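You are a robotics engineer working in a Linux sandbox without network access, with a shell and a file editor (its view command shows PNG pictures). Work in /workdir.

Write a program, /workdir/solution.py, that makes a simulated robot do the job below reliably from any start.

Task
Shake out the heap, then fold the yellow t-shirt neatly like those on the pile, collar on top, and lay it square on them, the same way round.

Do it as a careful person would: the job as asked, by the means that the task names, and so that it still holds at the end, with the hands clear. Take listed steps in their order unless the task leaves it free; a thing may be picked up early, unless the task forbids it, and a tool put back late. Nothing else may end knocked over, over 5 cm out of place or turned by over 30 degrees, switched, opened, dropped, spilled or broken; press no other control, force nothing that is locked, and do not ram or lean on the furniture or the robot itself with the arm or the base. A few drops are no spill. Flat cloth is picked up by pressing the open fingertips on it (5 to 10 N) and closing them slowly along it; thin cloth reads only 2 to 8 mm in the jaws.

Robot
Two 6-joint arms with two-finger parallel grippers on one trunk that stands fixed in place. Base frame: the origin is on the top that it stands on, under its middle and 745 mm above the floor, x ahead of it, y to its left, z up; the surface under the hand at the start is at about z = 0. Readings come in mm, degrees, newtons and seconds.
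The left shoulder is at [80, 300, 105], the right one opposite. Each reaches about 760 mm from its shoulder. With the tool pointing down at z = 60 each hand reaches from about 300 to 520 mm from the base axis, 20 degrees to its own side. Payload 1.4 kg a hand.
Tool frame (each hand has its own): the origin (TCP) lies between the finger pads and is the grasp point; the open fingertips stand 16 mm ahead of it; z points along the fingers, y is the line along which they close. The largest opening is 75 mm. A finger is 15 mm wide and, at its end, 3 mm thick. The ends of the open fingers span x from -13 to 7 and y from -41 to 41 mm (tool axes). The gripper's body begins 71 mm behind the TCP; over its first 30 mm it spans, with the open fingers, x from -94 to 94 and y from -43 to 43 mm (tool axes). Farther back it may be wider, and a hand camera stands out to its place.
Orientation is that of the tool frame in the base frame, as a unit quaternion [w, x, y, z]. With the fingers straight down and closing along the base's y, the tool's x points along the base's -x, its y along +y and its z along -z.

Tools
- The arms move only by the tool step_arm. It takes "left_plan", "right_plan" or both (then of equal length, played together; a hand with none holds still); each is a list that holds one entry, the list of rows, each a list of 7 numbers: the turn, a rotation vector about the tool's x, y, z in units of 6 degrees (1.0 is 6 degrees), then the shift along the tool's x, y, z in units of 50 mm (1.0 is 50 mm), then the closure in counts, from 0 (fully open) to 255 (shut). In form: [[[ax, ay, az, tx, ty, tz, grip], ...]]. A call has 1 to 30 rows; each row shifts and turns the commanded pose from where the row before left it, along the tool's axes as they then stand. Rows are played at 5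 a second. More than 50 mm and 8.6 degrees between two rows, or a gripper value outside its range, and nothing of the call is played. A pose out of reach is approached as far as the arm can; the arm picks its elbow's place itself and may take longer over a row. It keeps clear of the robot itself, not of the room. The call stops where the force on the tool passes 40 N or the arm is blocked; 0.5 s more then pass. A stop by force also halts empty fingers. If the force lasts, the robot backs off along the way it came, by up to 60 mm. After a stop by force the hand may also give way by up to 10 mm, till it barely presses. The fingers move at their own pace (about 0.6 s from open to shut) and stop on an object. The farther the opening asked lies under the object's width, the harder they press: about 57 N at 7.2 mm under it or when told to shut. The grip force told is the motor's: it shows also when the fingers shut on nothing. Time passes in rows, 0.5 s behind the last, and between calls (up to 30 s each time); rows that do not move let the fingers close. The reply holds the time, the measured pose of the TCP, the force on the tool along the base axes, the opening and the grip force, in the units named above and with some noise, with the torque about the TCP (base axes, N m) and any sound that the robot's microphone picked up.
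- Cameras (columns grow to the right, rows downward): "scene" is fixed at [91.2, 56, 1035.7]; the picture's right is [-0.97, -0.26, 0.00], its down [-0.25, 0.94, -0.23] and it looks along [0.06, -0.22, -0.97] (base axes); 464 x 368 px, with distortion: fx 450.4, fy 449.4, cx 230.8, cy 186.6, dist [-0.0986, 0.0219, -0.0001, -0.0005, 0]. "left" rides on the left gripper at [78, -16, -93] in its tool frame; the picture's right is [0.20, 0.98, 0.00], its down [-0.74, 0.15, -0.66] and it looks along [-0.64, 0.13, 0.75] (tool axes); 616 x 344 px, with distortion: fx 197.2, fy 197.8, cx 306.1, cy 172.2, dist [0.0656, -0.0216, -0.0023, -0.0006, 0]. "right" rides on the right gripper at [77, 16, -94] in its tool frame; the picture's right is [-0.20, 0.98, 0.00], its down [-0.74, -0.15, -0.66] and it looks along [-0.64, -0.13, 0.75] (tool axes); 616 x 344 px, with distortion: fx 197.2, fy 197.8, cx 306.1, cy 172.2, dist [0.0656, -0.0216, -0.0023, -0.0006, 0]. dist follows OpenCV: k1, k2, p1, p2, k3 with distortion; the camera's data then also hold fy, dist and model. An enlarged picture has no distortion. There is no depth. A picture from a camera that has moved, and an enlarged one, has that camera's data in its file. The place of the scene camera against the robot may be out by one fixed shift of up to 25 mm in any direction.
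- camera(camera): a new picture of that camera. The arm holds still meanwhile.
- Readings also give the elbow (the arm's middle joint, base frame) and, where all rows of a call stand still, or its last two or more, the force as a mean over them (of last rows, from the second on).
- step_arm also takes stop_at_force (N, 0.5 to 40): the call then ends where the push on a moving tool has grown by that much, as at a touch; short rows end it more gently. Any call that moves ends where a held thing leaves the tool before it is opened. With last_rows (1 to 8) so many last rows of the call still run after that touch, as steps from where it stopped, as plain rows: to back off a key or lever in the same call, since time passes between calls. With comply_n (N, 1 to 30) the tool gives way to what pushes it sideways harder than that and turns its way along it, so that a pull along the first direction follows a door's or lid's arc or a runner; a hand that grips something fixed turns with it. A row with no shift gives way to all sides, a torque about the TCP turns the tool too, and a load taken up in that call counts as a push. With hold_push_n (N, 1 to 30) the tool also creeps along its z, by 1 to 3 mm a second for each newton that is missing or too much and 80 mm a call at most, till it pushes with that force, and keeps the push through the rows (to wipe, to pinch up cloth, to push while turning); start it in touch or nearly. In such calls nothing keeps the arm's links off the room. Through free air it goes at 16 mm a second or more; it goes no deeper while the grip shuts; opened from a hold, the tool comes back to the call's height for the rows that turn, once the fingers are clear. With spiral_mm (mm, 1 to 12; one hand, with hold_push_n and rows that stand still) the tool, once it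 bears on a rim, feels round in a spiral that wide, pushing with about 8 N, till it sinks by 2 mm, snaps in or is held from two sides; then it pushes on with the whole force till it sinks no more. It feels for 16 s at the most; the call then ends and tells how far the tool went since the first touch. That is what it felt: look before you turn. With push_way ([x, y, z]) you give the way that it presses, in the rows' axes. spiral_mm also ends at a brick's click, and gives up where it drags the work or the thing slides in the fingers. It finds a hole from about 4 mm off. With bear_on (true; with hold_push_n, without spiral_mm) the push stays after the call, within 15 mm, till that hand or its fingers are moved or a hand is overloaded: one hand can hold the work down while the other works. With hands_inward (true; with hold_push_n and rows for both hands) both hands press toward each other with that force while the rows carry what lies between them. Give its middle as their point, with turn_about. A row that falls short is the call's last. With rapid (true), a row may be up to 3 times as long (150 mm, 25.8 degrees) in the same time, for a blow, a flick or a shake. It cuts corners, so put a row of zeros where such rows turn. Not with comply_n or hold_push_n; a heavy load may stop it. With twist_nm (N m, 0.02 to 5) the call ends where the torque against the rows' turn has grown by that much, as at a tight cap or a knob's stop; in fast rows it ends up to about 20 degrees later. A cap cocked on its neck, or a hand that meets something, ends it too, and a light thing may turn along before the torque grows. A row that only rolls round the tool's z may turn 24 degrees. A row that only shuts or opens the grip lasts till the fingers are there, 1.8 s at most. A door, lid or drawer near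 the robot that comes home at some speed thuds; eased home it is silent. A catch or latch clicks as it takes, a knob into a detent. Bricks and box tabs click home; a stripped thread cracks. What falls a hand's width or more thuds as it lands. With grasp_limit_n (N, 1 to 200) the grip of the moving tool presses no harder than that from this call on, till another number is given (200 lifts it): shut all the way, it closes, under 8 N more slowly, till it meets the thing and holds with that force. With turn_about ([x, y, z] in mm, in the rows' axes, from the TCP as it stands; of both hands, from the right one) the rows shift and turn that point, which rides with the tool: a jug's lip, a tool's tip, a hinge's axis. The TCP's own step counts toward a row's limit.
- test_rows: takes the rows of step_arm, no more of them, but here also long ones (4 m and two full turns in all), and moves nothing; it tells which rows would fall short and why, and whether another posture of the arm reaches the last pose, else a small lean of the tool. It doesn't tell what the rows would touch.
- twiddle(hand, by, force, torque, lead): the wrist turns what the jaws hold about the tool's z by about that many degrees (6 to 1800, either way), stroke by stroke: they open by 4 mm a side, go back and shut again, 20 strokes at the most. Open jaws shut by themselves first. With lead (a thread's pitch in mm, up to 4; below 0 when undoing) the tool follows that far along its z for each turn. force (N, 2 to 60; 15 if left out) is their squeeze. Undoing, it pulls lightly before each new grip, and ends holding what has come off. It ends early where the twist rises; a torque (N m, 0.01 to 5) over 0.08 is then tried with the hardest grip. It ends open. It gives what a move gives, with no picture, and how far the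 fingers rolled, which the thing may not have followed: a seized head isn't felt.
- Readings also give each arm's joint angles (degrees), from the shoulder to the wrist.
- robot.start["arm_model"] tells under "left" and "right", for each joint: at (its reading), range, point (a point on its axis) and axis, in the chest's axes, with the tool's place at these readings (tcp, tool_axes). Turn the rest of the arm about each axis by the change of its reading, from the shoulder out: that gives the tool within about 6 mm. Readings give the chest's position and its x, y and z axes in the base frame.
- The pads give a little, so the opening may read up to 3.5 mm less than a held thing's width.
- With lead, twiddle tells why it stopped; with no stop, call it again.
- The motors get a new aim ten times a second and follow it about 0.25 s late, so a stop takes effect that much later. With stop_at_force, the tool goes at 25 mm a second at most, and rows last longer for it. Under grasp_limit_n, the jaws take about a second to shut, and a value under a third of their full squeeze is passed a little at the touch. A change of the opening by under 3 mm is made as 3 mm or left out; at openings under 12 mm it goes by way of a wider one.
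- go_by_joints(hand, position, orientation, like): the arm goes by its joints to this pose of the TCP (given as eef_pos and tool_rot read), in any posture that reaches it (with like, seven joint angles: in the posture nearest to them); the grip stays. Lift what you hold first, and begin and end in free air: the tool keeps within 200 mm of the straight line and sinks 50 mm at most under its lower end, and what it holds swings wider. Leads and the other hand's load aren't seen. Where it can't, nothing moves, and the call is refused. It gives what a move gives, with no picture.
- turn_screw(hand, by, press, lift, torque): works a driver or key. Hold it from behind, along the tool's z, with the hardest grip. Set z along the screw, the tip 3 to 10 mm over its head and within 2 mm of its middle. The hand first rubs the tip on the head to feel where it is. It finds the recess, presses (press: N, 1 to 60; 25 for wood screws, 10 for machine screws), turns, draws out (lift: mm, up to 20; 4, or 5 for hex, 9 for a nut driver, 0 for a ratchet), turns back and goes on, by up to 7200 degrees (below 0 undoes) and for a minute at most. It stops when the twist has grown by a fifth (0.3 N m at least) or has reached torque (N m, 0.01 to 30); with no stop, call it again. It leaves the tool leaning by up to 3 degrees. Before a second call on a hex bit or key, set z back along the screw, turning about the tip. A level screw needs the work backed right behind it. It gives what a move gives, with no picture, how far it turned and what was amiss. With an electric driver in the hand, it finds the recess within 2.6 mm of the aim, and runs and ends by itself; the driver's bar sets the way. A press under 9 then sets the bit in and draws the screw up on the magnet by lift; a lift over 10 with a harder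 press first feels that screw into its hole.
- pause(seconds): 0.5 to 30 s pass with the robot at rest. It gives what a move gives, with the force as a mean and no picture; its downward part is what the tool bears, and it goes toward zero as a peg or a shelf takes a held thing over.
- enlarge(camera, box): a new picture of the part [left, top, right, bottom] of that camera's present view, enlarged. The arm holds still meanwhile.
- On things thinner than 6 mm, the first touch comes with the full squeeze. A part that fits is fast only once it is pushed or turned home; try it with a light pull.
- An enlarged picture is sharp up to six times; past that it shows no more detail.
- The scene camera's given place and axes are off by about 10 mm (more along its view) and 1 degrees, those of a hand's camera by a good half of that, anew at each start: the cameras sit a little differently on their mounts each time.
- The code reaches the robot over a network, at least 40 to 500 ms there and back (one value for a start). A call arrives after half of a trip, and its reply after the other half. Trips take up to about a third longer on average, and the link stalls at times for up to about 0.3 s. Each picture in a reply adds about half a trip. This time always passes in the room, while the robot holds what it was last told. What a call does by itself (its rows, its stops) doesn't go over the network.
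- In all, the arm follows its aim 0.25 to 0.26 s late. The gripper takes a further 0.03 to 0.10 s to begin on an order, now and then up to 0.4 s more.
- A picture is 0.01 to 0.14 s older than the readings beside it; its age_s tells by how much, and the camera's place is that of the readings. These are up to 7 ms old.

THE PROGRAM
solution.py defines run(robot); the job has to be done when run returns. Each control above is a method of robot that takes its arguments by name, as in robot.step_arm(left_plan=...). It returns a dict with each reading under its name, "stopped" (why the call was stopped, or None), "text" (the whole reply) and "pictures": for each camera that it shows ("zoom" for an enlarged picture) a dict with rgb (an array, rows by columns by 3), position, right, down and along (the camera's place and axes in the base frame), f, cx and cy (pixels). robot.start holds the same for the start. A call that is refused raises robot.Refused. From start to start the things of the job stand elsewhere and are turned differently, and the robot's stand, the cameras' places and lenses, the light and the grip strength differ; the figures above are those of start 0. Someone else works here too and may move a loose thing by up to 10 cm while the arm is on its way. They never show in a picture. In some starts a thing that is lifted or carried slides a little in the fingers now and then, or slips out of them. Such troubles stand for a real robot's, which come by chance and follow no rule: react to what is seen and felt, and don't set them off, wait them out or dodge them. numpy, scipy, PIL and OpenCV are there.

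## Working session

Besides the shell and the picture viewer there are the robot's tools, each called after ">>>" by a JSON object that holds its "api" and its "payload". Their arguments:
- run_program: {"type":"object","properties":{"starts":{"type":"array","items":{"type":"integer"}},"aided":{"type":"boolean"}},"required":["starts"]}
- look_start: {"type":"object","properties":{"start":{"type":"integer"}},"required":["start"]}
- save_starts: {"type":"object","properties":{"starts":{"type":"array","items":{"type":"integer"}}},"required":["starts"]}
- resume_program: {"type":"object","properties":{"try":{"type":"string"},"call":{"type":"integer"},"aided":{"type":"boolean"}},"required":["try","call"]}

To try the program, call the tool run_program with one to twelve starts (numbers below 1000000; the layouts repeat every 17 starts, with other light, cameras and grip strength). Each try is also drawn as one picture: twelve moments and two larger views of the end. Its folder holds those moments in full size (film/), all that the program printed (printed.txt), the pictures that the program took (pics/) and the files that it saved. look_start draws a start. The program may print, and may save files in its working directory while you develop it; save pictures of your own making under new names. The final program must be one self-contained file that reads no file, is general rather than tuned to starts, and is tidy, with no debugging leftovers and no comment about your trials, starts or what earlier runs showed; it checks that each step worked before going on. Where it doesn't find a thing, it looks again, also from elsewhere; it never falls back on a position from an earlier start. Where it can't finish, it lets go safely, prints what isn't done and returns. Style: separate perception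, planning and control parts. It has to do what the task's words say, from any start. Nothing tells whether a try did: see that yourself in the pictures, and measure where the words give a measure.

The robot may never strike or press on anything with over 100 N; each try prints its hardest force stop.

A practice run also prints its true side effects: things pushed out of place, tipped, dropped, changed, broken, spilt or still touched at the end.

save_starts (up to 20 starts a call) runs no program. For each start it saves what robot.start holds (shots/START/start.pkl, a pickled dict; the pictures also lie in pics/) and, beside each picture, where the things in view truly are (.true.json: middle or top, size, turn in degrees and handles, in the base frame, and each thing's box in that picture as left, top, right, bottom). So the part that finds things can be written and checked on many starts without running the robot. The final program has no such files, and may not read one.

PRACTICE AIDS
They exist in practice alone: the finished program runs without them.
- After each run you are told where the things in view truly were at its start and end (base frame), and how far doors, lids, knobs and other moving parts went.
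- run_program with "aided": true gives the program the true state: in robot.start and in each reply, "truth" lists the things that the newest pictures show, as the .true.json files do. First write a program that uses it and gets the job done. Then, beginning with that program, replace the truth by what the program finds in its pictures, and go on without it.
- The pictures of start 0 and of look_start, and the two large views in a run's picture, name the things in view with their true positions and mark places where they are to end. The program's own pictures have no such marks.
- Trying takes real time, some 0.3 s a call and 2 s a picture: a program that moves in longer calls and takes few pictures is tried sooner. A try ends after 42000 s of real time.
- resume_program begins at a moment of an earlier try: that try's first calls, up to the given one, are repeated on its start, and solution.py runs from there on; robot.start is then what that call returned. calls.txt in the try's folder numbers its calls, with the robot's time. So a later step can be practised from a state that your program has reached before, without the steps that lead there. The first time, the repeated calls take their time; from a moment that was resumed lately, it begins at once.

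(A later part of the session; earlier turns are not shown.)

View /workdir/tmp/a.png

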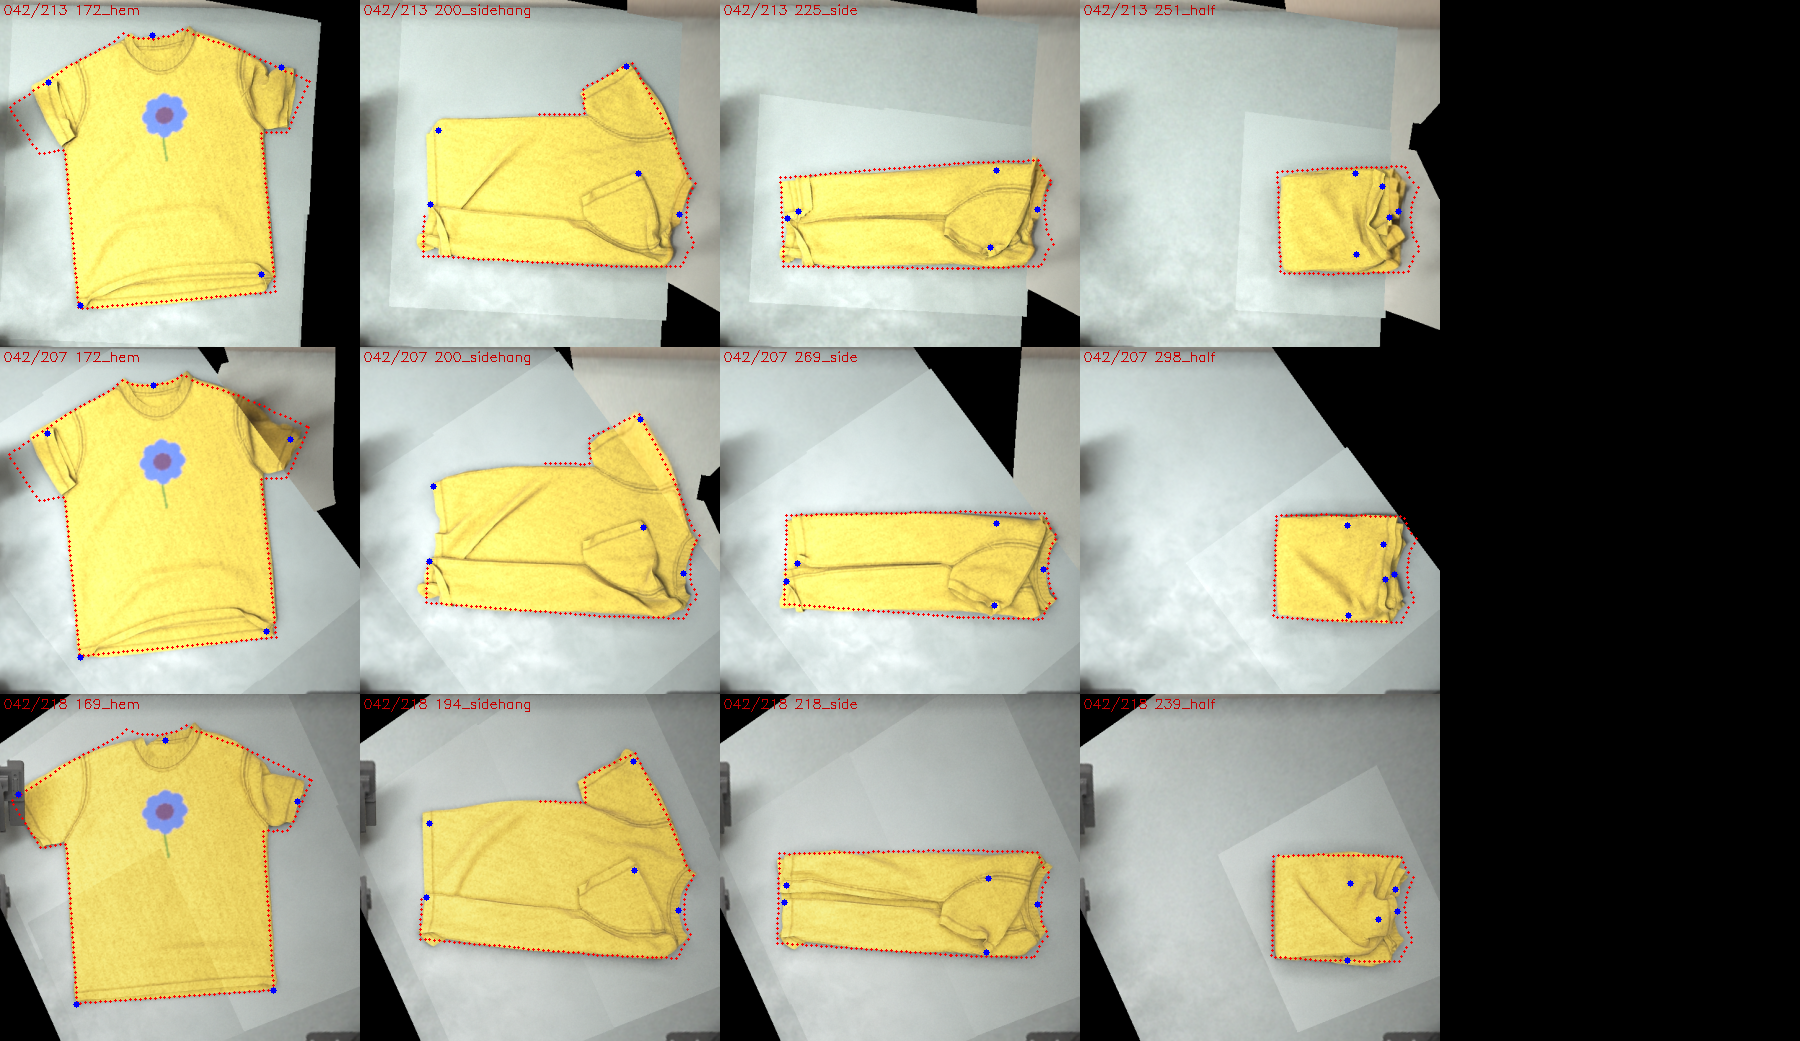

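```bash
cd /workdir; ls; wc -l src/*
```

```text
pics
runs
shots
solution.py
src
start0
tmp
      0 src/__pycache__
     65 src/a_head.py
    177 src/b_sight.py
    344 src/c_reach.py
     41 src/ctl0.py
    157 src/d_calib.py
     89 src/dev.py
    132 src/e_arms.py
    189 src/f_station.py
    140 src/g_shirt.py
    237 src/h_moves.py
    619 src/i_plans.py
    312 src/j_job.py
     30 src/kin.py
     15 src/resume.py
     28 src/t1x.py
     38 src/x_ops.py
   2613 total
```

```bash
cd /workdir; cat src/j_job.py
```

```text
from h_moves import *
# =============================================================================
# The job
# =============================================================================

PACKET_TOP = PILE_TOP + 28.0
SURVEY_FIT, FLAT_FIT, FOLDED_FIT = 0.8, 0.62, 0.45
EDGE_TOLERANCE, SIZE_TOLERANCE, ATTEMPTS = 33.0, 38.0, 2


class Job:
    def __init__(self, robot):
        self.station = Station(robot)
        self.handler = Handler(self.station)
        self.arms, self.cell = self.station.arms, self.station.cell
        self.cloth = self.shape = self.frame = self.fit = None
        self.pile_hand = self.home = self.pile = None
        self.top, self.surveys, self.first_side = (pink, PILE_TOP), [9, 7], 0.0

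    def prepare(self):
        self.pile_hand, glimpsed = self.station.spot_pile()
        self.cell.open_side = SIDE[self.pile_hand]
        area, centre = patch_in(self.station.view_from_above(self.pile_hand, glimpsed), *self.top)
        place = centre if area else glimpsed
        self.station.robot.note('pile at', glimpsed, area, centre)  # DEV
        self.station.calibrate(place)
        self.pile = self.find_pile(place)

    def locate(self, shape, guess, shift=80, turn=25):
        """Looks at the shirt, which should have this shape, and tells how well it has."""
        self.cloth, self.shape = self.station.look(15.0 if shape is FOLDED else 4.0), shape
        self.frame, self.fit = match(self.cloth, shape, guess, shift, turn)
        self.station.robot.show(None, self.cloth.rgb, [], [self.cloth.outline, self.frame.place(shape)])  # DEV
        self.station.robot.note('located', self.station.robot.name, self.frame.origin, round(self.frame.heading, 1), round(self.fit, 2), self.cloth.area)  # DEV
        return self.fit

    def stage(self, number, name):  # DEV
        self.station.robot.stage, self.station.robot.name, self.station.robot.probing = number, name, bool(number)  # DEV
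# DEV
    @staticmethod
    def check(fine, trouble):
        if not fine:
            raise Untidy(trouble)

    def insist(self, step, *arguments):
        """Takes a step; where the fingers miss the cloth, looks again and repeats it."""
        for _ in range(3):
            try:
                return step(*arguments)
            except Missed as trouble:
                self.station.robot.note('Missed', trouble)  # DEV
                if self.frame:
                    self.locate(self.shape, self.frame, 110, 15)
        return step(*arguments)

    def turns_over(self):
        """Whether the shirt has to be spread face up: the hands cannot turn it right round later, to face like the pile."""
        return abs(self.pile.heading) < 90

    def hang_by_tips(self, skirt, askew):
        self.cloth, self.frame = self.station.look(), None
        self.station.robot.show('heap', self.cloth.rgb, [grip.point for grip in tip_grips(self.cloth, skirt, askew)[0].values()])  # DEV
        self.handler.shake_out(tip_grips(self.cloth, skirt, askew), self.cloth, BY_CUFFS)
        return self.locate(pattern(end=295), Frame([480, 45 * self.cell.open_side], 180))

    def hang_by_hem(self):
        """A shirt that is to be folded where it lands is drawn as near as can be, so that its collar stays on the table."""
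        lay = BY_HEM._replace(x=BY_HEM.x + 15 * self.turns_over())
        self.handler.shake_out([hem_grips(self.cloth, self.frame, slack) for slack in ((9, -27), (54, -63))], self.cloth, lay)
        return self.locate(pattern(), Frame([lay.x - 20, 0], lay.slant * self.cell.open_side))

    def hang_by_flank(self):
        side, hands = self.cell.open_side, (self.pile_hand, OTHER[self.pile_hand])
        self.handler.shake_out([dict(zip(hands, flank_grips(self.cloth, self.frame, side)))], self.cloth, BY_FLANK)
        self.locate(SKIRT, Frame([340, 120 * side], -90 * side))

    def survey(self):
        if self.surveys and match(self.cloth, SKIRT, self.frame, 0, 0)[1] > SURVEY_FIT:
            self.station.survey(self.cloth, self.frame, self.surveys.pop(0))
            self.locate(self.shape, self.frame, 30, 5)

    def spread_out(self):
        """Shakes the shirt out by its tips until its hem shows, and then by the hem until all of it lies flat."""
        askew = False
        flips = V.get('flips', 0)  # DEV
        for _ in range(10):
            if _ >= V.get('hangs', 10): break  # DEV
            skirt = self.frame and find_skirt(self.cloth, self.frame)
            try:
                if skirt:
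                    self.shape, self.frame = SKIRT, skirt
                    self.survey()
                    self.stage('1', 'hem')  # DEV
                    with contextlib.suppress(NoWay, Missed):
                        if self.insist(self.hang_by_hem) > FLAT_FIT and abs(self.frame.heading) < 12:
                            if flips: flips -= 1; self.stage('', 'flank'); self.insist(self.hang_by_flank); continue  # DEV
                            if (self.cloth.flower is not None) == self.turns_over():
                                return self.survey()
                            self.stage('', 'flank')  # DEV
                            self.insist(self.hang_by_flank)
                        continue
                self.stage('', 'cuff')  # DEV
                self.insist(self.hang_by_tips, skirt, askew)
                askew = True
            except Slipped:
                self.station.robot.note('Slipped')  # DEV
                self.frame, askew = None, False
        raise Setback("the shirt does not come to lie flat")

    def hang_by_side(self, folded):
        """Lays the shirt out face down, hanging from the line of its first fold, or from that fold if it is there."""
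        side, hands = self.cell.open_side, (self.pile_hand, OTHER[self.pile_hand])
        if folded:
            self.handler.shake_out([fold_edge_grips(self.cloth, self.frame, -side, slack) for slack in (18, 36)], self.cloth, BY_FOLD)
        else:
            self.handler.shake_out([dict(zip(hands, fold_line_grips(self.cloth, self.frame, side, inset)))
                                    for inset in (15, 24, 35, 50)], self.cloth, BY_FOLD_LINE)
        return self.locate(without_corner(pattern([-side]), side), Frame([316, 192 * side], (BY_FOLD.slant - 90) * side))

    def turn_over(self):
        self.stage('2', 'sidehang')  # DEV
        for number in range(4):
            self.check(self.insist(self.hang_by_side, number > 0) > FOLDED_FIT, "the shirt did not land flat when it was turned over")
            self.stage(f'2{"abcd"[number]}', 'rehang')  # DEV
            if number < V.get('rehang', 0): continue  # DEV
            if lies_spread(self.cloth, self.frame, self.cell.open_side) and 292 < self.frame.place([CROSS_FOLD, 0])[0] < 336:
                return

    def fold_side(self, side, shape):
        """Folds in what sticks out on one side, with both hands at once if they can, and looks for the shape that gives."""
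        moves = side_fold(self.cloth, self.frame, side)
        if not moves:
            return
        try:
            self.handler.carry([moves], self.cloth, 40.0, gently=True)
        except NoWay:
            self.station.robot.note('one by one')  # DEV
            for move in moves:
                self.handler.carry([[move]], self.cloth, 40.0, gently=True)
        self.locate(shape, self.frame, 20, 5)

    def fold_sides(self):
        """Folds both sides over the back; a shirt that lies face up is turned over with the first of them."""
        side = self.first_side = self.cell.open_side * (1 if self.cloth.flower is None else -1)
        if self.cloth.flower is None:
            self.stage('2', 'side')  # DEV
            self.insist(self.fold_side, side, without_fold(side))
        else:
            self.turn_over()
        self.stage('3', 'side')  # DEV
        self.insist(self.fold_side, -side, STRIP)
        self.stage('', 'tuck')  # DEV
        for loose in (side, -side):
            with contextlib.suppress(NoWay, Missed):
                self.insist(self.fold_side, loose, STRIP)
        self.check(self.fit > FOLDED_FIT, "the sides are not folded in straight")

    def fold_across(self):
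        self.handler.carry(cross_folds(self.cloth, self.frame, self.first_side), self.cloth)
        self.check(self.locate(FOLDED, self.frame, 40, 10) > FOLDED_FIT, "the hem did not come to lie on the shoulders")
        self.station.robot.note('packet', np.ptp(self.frame.local(self.cloth.outline), axis=0))  # DEV

    def see_top(self, place):
        colour, z = self.top
        return self.station.look_at_pile(self.pile_hand, place, colour, z - 6)

    def find_pile(self, place):
        """The frame of the pile that stands near a place."""
        for _ in range(3):
            top = self.see_top(place)
            if np.linalg.norm(top.centre - place) < 30:
                break
            place = top.centre
        pile, fit = folded_frame(top, self.pile)
        self.station.robot.show('pile', top.rgb, [top.flower], [top.outline, pile.place(PILED)])  # DEV
        self.station.robot.note('pile', pile.place(FOLDED_MIDDLE), round(pile.heading, 1), round(fit, 2), top.area, pile.local(top.flower), self.station.robot.things())  # DEV
        return pile

    def way_onto(self, pile):
        """Moves by which the hands can lay the shirt on a pile that stands there, or None."""
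        self.cell.pile = pile
        options = (stacking(self.cloth, self.frame, self.first_side, pile, hold) for hold in HOLDS)
        options = (stacking(self.cloth, self.frame, self.first_side, pile, hold) for hold in HOLDS if hold not in V.get('skip', ()))  # DEV
        return next((moves for moves in options if any(carries(self.cell, self.arms.now, moves, 45.0))), None)

    def off_home(self):
        """How far the pile stands from where it belongs."""
        return np.linalg.norm(self.pile.place(FOLDED_MIDDLE) - self.home.place(FOLDED_MIDDLE)) if self.home else 0.0

    def slide_pile(self, goal):
        self.cell.pile = None
        path, self.pile = dragging(self.cell, self.pile_hand, self.pile, goal), goal
        self.pile = self.find_pile(self.handler.drag(self.pile_hand, path))

    def fetch_pile(self):
        """Slides the pile to where both hands reach it."""
        self.pile = self.find_pile(self.pile.place(FOLDED_MIDDLE))
        self.home = self.home or self.pile
        for goal in itertools.islice(filter(self.way_onto, pile_places(self.cloth, self.frame, self.pile)), 3):
            self.station.robot.note('goal', goal.place(FOLDED_MIDDLE), goal.heading)  # DEV
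            self.slide_pile(goal)
            if self.way_onto(self.pile):
                return
        raise NoWay("there is no place where both hands reach the pile")

    def lay_on(self):
        self.check(self.fit > FOLDED_FIT, "the folded shirt has come apart")
        moves = self.way_onto(self.pile)
        if not moves:
            raise NoWay("the hands cannot take the shirt to the pile")
        self.handler.carry([moves], self.cloth)
        self.top = (yellow, PACKET_TOP)

    def inspect(self):
        """Whether the shirt lies face up and square on the pile."""
        top = self.see_top(self.pile.place(FOLDED_MIDDLE))
        self.station.robot.show('top', top.rgb, [], [top.outline, self.pile.place(PILED)])  # DEV
        self.station.robot.note('margins', margins(top, self.pile), top.flower is not None and self.pile.local(top.flower), self.station.robot.things())  # DEV
        self.station.robot.close_ups(self)  # DEV
        beyond = margins(top, self.pile)
        return top.flower is not None and abs(beyond).max() < EDGE_TOLERANCE and abs(beyond[:2] + beyond[2:]).max() < SIZE_TOLERANCE

    def return_pile(self):
        """Pushes the board back to its place stroke by stroke, and looks after each where the top shirt has got to."""
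        self.cell.pile = None
        outline = self.pile.local(self.see_top(self.pile.place(FOLDED_MIDDLE)).outline[::8])
        for _ in range(9):
            if self.off_home() < 22:
                break
            try:
                *push, guess = pushing(self.cell, (self.pile_hand, OTHER[self.pile_hand]),
                                       push_strokes(self.pile, waypoint(self.pile, self.home)))
            except NoWay:
                self.station.robot.trace()  # DEV
                break
            self.handler.push(*push)
            self.pile = guess
            top = self.see_top(guess.place(FOLDED_MIDDLE))
            seen, fit = match(top, outline, Frame(top.centre, guess.heading, outline.mean(0)), 20, 30)
            if fit > FLAT_FIT or np.linalg.norm(top.centre - guess.place(outline.mean(0))) > 90:
                self.pile = seen
            self.station.robot.show('back', top.rgb, [], [top.outline, self.pile.place(outline)])  # DEV
            self.station.robot.note('back', guess.place(FOLDED_MIDDLE), round(guess.heading), '->', self.pile.place(FOLDED_MIDDLE), round(self.pile.heading), round(fit, 2), self.station.robot.things())  # DEV
        self.station.robot.close_ups(self, 'home')  # DEV
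        if self.off_home() > 40 or abs(wrap(self.pile.heading - self.home.heading)) > 25:
            raise Setback("the pile is not quite back in its place")

    def attempt(self):
        self.spread_out()
        self.fold_sides()
        self.stage('4', 'half')  # DEV
        self.insist(self.fold_across)
        self.fetch_pile()
        self.stage('5', 'half')  # DEV
        self.insist(self.lay_on)
        self.check(self.inspect(), "the shirt does not lie square on the pile")

    def clear_pile(self):
        """Draws the yellow shirt off the pile."""
        self.cell.pile, self.top, place = self.pile, (yellow, PILE_TOP), self.pile.place(FOLDED_MIDDLE)
        for _ in range(6):
            cloth = self.see_top(place)
            self.station.robot.show('clear', cloth.rgb, [], [cloth.outline, self.pile.place(PILED)])  # DEV
            options = clearing(cloth, self.pile, self.cell.open_side)
            if not options:
                break
            with contextlib.suppress(Missed):
                self.handler.carry(options, cloth)
        self.top = (pink, PILE_TOP)
        self.pile = self.find_pile(place)

    def start_over(self):
        """Leaves the shirt on the table, and the pile out of the way."""
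        self.handler.put_down()
        self.frame = None
        self.stage('', 'over')  # DEV
        if self.off_home() > 40:
            self.clear_pile()
            self.slide_pile(self.home)
        self.cell.pile = None

    def do(self):
        self.prepare()
        for attempts_left in reversed(range(ATTEMPTS)):
            try:
                return self.attempt()
            except Setback as trouble:
                self.station.robot.note('Setback', trouble)  # DEV
                self.station.robot.trace()  # DEV
                if V.get('once'): raise  # DEV
                if not attempts_left:
                    raise
                print(f"Starting over: {trouble}.")
            self.start_over()

    def tidy_up(self):
        self.handler.put_down()
        if V.get('stay'): return  # DEV
        if self.off_home() > 22:
            self.return_pile()


def run(robot):
    job, troubles = Job(robot), []
    robot.job(job)  # DEV
    for part in (job.do, job.tidy_up, job.station.withdraw):
        try:
            part()
        except (Setback, robot.Refused) as trouble:
            robot.trace()  # DEV
            troubles.append(str(trouble))
    print(f"Not done: {'; '.join(troubles)}." if troubles else "The shirt lies folded on the pile.")
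```

```bash
cd /workdir; cat src/h_moves.py
```

```text
from f_station import *
# =============================================================================
# Control: handling the cloth and the pile
# =============================================================================

PILE_PRESS, TABLE_PRESS, STUCK = 25.0, 5.0, 14.0


def stiffness(hand, point):
    """How many newtons the fingertips press for each mm that they are aimed below the table."""
    return np.interp(np.linalg.norm(point[:2] - foot(hand)), [170, 260, 350, 450, 560], [4.5, 2.8, 2.4, 1.8, 1.0])


class Handler:
    """Pinches cloth, and hangs, lays and carries it; slides the pile."""

    def __init__(self, station):
        self.station, self.arms, self.cell = station, station.arms, station.cell
        self.alarmed = False

    def press(self, poses, force, opening=None):
        """Sets the fingertips down at these poses, pressing with about that force."""
        arms, stiff = self.arms, {hand: stiffness(hand, p) for hand, p in poses.items()}
        paths = {hand: np.vstack([arms.now[hand], (arms.now[hand] + p) / 2, p + np.c_[[14, 5, 2 - force / stiff[hand]]] * UP])
                 for hand, p in poses.items()}
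        for _ in range(4):
            with contextlib.suppress(Bumped):
                arms.play(paths, opening)
            amiss = {hand: force - arms.force(hand)[2] for hand in poses}
            paths = {hand: arms.now[hand] - np.c_[[0, min(0.8 * lack / stiff[hand], 6)]] * UP
                     for hand, lack in amiss.items() if not -5 < lack < 3.5}
            if not paths:
                return

    def hover(self, poses, opening, height=135.0):
        """Brings the hands over these poses."""
        self.arms.follow(approach(self.cell, self.arms.now, poses, height), opening)

    def lag(self, hand, grip):
        """How far the fingertips trail their aim in the direction of the grip's sweep, as a shift that would make up for it."""
        aim = self.arms.now[hand]
        inward = -grip.sense(aim[3]) * direction(aim[3] + 90)
        return (tips_of(aim) - tips_of(self.arms.measured(hand)))[:2] @ inward, np.r_[inward, np.zeros(4)]

    def shut(self, grips, paths, opening):
        """Shuts the fingers along the paths; where the sweeping one sticks to the table, it is eased until it slides."""
        arms, scoops = self.arms, [hand for hand in paths if grips[hand].sweep]
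        paths = {hand: path - path[0] + arms.now[hand] for hand, path in paths.items()}
        before = {hand: self.lag(hand, grips[hand])[0] for hand in scoops}
        arms.play({hand: path[:3] for hand, path in paths.items()}, {hand: opening[hand] * CLOSING[1:3, 0] for hand in paths})
        for _ in range(3):
            easing = {}
            for hand in scoops:
                lag, inward = self.lag(hand, grips[hand])
                short = lag - before[hand] - (arms.now[hand] - paths[hand][2]) @ inward
                self.station.robot.note('mid', hand, round(before[hand], 1), round(lag, 1), 'short', round(short, 1), arms.force(hand), arms.gap(hand))  # DEV
                if short > STUCK:
                    rise = 0.35 * max(arms.force(hand)[2], 6) / stiffness(hand, arms.now[hand])
                    easing[hand] = arms.now[hand] + np.c_[[0, 0.7, 1]] * rise * UP + np.c_[[0, 0, 0.4]] * short * inward
            if not easing:
                break
            arms.play(easing)
        fade = np.linspace(1, [0, 0, 0.5, 0, 0, 0], len(CLOSING) - 2)
        arms.play({hand: path[2:] + fade * (arms.now[hand] - path[2]) for hand, path in paths.items()},
                  {hand: opening[hand] * CLOSING[3:, 0] for hand in paths})

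    def pinch(self, grips, closed):
        """Closes the fingers along the table; a hand that gets too few layers tries once more, farther in."""
        arms, hands = self.arms, list(grips)
        paths = {hand: grip.closing(closed[hand]) for hand, grip in grips.items()}
        opening = {hand: grip.width(closed[hand]) for hand, grip in grips.items()}
        middle = np.mean([grip.point for grip in grips.values()], 0)
        for force in (11.0, 13.0):
            landing = {hand: paths[hand][0] for hand in hands}
            if force > 11:
                arms.grip({hand: max(arms.gap(hand), 12.0) for hand in hands})
                self.station.rise(hands, 25.0)
                self.hover(landing, opening, 0.0)
            self.press(landing, force)
            with contextlib.suppress(Bumped):
                self.shut(grips, {hand: paths[hand] for hand in hands}, opening)
            for hand in hands:
                grip, lag = grips[hand], self.lag(hand, grips[hand])[0]
                self.station.robot.note('pinched', hand, type(grip).__name__, round(grip.opening), 'lag', round(lag, 1), 'gap', arms.gap(hand), tips_of(arms.measured(hand)) - np.r_[grip.point, 0])  # DEV
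                inward = 4 * unit(middle - grip.point) - 5 * grip.outward
                more_dip = np.clip((12 - lag) / 4, -2.5, 2.5) * (grip.dip > 0)
                paths[hand] = grip.closing(closed[hand] + np.r_[inward, np.zeros(4)], more_dip)
                opening[hand] += 12.0
            hands = [hand for hand in hands if not arms.holds(hand) or arms.gap(hand) < grips[hand].gap]
            if not hands:
                return
        if any(not arms.holds(hand) or arms.gap(hand) < 0.6 * grips[hand].gap for hand in hands):
            with contextlib.suppress(Slipped):
                self.station.rise(grips, 14.0)
            self.let_go({hand: grip.outward for hand, grip in grips.items()}, gently=True)
            raise Missed("the fingers did not catch the cloth")

    def take(self, ways, cloth):
        """Makes the pinch of the first of these ways that the hands can get to, and gives that way."""
        for way in ways:
            grips, closed = way[:2]
            try:
                self.hover({hand: grip.closing(closed[hand])[0] for hand, grip in grips.items()},
                           {hand: grip.width(closed[hand]) for hand, grip in grips.items()})
            except NoWay:
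                continue
            self.alarmed = not self.alarmed and cloth.has_left(self.station.scene())
            if self.alarmed:
                raise Missed("the shirt has been moved")
            self.station.robot.note('take', closed, {h: p[-1] for h, p in way[2].items()})  # DEV
            self.pinch(grips, closed)
            self.station.robot.probe('pinched', closed)  # DEV
            return way
        raise NoWay("the hands cannot get to the cloth")

    def let_go(self, ways, gently=False):
        """Opens the fingers so that only the one on the given side moves, strokes the cloth down that way, and lifts them.

        Done `gently`, the stroke is shorter and climbs, so that it does not push what lies underneath.
        """
        arms = self.arms
        slipped = [arms.gap(hand) for hand in ways]  # DEV
        self.station.robot.probe('held', ways, True)  # DEV
        openings, opened, paths = releasing(self.cell, arms.now, ways, gently)
        widths = {hand: max(opening, 30) + arms.gap(hand) for hand, opening in openings.items()}
        with contextlib.suppress(Bumped):
            arms.play(opened, {hand: width * np.array([0.45, 0.77, 1.0]) for hand, width in widths.items()})
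            self.station.robot.note('opened', list(openings.values()), slipped)  # DEV
            self.station.robot.probe('opened', ways)  # DEV
            if paths:
                return arms.play(paths)
        arms.grip(widths)
        self.station.rise(ways)

    def put_down(self):
        """Lowers what the hands may still hold, and lets go of it."""
        arms = self.arms
        hands = list(filter(arms.holds, SIDE))
        if not hands:
            return
        if max(arms.now[hand][2] for hand in hands) > 150:
            with contextlib.suppress(NoWay):
                self.station.park([hand for hand in SIDE if hand not in hands])
            with contextlib.suppress(NoWay, Slipped):
                arms.play(draping(self.cell, arms.now, hands))
        with contextlib.suppress(Slipped):
            self.station.rise(hands, min(PILE_TOP + 50 - min(arms.now[hand][2] for hand in hands), -1.0))
        arms.grip({hand: 40.0 for hand in hands})
        self.station.rise(hands)

    def carry(self, options, cloth, pace=45.0, gently=False):
        """Makes the first set of simultaneous moves that can be made; if the cloth slips, it is taken back to where it lay."""
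        grips, _, paths, courses = self.take((way for moves in options for way in carries(self.cell, self.arms.now, moves, pace)), cloth)
        better = {hand: corrected(path, grips[hand], courses[hand], tips_of(self.arms.measured(hand))[:2]) for hand, path in paths.items()}
        for share in (1.0, 0.5):
            blend = {hand: path + share * (better[hand] - path) for hand, path in paths.items()}
            if self.cell.worst_strain(self.arms.now, blend) < 1.2:
                self.station.robot.note('corrected', share, {h: (better[h] - p)[-1, :2] for h, p in paths.items()})  # DEV
                paths = blend
                break
        try:
            if self.station.robot.stage == '5' and V.get('peek'):  # DEV
                z = next(iter(paths.values()))[:, 2]; high = np.flatnonzero(z > z.max() - 14); at = 0  # DEV
                for k, cut in enumerate((high[0], high[-1], np.flatnonzero(z > 150)[-1])):  # DEV
                    if cut > at: self.arms.play({h: p[at:cut + 1] for h, p in paths.items()}); at = cut  # DEV
                    self.station.robot.probe(f'way{k}', paths, True)  # DEV
                paths = {h: p[at:] for h, p in paths.items()}  # DEV
            self.arms.play(paths)
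        except (Slipped, Bumped) as trouble:
            with contextlib.suppress(Slipped, Bumped):
                self.arms.play(self.arms.way_back)
            self.let_go({hand: grip.outward for hand, grip in grips.items()}, gently=True)
            raise Missed(trouble)
        self.let_go({hand: unit(course[-1, :2] - course[-2, :2]) for hand, course in courses.items()}, gently)

    def stretch(self, hang, widest):
        """Draws the raised hands apart until the cloth is taut."""
        hang.span = widest
        with contextlib.suppress(NoWay):
            self.arms.move(sequence(hang.aloft(*hang.top)), pace=10, stop_at_force=7)
        left, right = (tips_of(self.arms.measured(hand)) for hand in SIDE)
        hang.span = np.linalg.norm(left - right) - 12

    def shake_out(self, pairs, cloth, lay):
        """Holds the cloth up by the first pair of grips that can be made, shakes it and lays it out."""
        ways = (way for grips in pairs for way in lifts(self.cell, self.arms.now, grips, lay.widest))
        _, _, paths, hang = self.take(ways, cloth)
        try:
            self.arms.play(paths)
            if lay.widest:
                self.stretch(hang, lay.widest)
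            self.station.robot.note('span', hang.span)  # DEV
            self.arms.play(hang.laying(self.arms.now, lay))
        except Setback as trouble:
            self.put_down()
            raise Slipped(trouble)
        self.let_go({hand: direction(lay.stroke * side) for hand, side in SIDE.items()})

    def drag(self, hand, path):
        """Presses the open fingers on the pile and takes it along the path, making up for the arm's give; tells where it got to."""
        arms = self.arms
        self.hover({hand: path[0]}, {hand: OPEN}, 190.0)
        with contextlib.suppress(Bumped):
            arms.play({hand: np.linspace(arms.now[hand], path[0], 4)})
            arms.play({hand: np.vstack([np.tile(path[0], (7, 1)), path])}, hold_push_n=PILE_PRESS)
            for _ in range(2):
                lag = path[-1, :2] - arms.measured(hand)[:2]
                if np.linalg.norm(lag) > 10:
                    self.push_by(hand, lag)
            self.push_by(hand, arms.measured(hand)[:2] - arms.now[hand][:2])
        reached = tips_of(arms.measured(hand))[:2]
        self.station.rise([hand], 65.0)
        arms.settle(hand)
        return reached

    def push_by(self, hand, shift):
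        shares = np.linspace(0, 1, 2 + int(np.linalg.norm(shift) / 15))[:, None]
        self.arms.play({hand: self.arms.now[hand] + shares * np.r_[shift, np.zeros(4)]}, hold_push_n=PILE_PRESS)

    def push(self, hand, path, way):
        """Slides the shut fingertips along the table, pressing harder when they ride up, and takes them back before they rise."""
        arms = self.arms
        self.hover({hand: path[0] + 70 * UP}, {hand: SHUT}, 190.0)
        self.press({hand: path[0]}, TABLE_PRESS + 2)
        self.station.robot.note('down', tips_of(arms.measured(hand)), arms.force(hand))  # DEV
        level = min(tips_of(arms.measured(hand))[2], 2.0)
        with contextlib.suppress(Bumped):
            for first in range(0, len(path) - 1, 5):
                part, risen = path[first:first + 6], np.clip(tips_of(arms.measured(hand))[2] - level - 1, 0, 4)
                self.station.robot.note('part', tips_of(arms.measured(hand)), arms.force(hand))  # DEV
                sinking = np.minimum(np.arange(len(part)), 1)[:, None] * risen * UP
                arms.play({hand: part - part[0] + arms.now[hand] - sinking}, hold_push_n=float(TABLE_PRESS + risen))
        self.station.robot.note('pushed', tips_of(arms.measured(hand)), tips_of(path[-1]), arms.measured(hand)[3:], path[-1, 3:], arms.force(hand))  # DEV
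        self.station.robot.probe('pushed', [hand])  # DEV
        arms.play({hand: arms.now[hand] + np.c_[[0, 15, 35, 45]] * np.r_[-way, 0.4, 0, 0, 0]})
        self.station.rise([hand], 100.0)
        arms.settle(hand)
```

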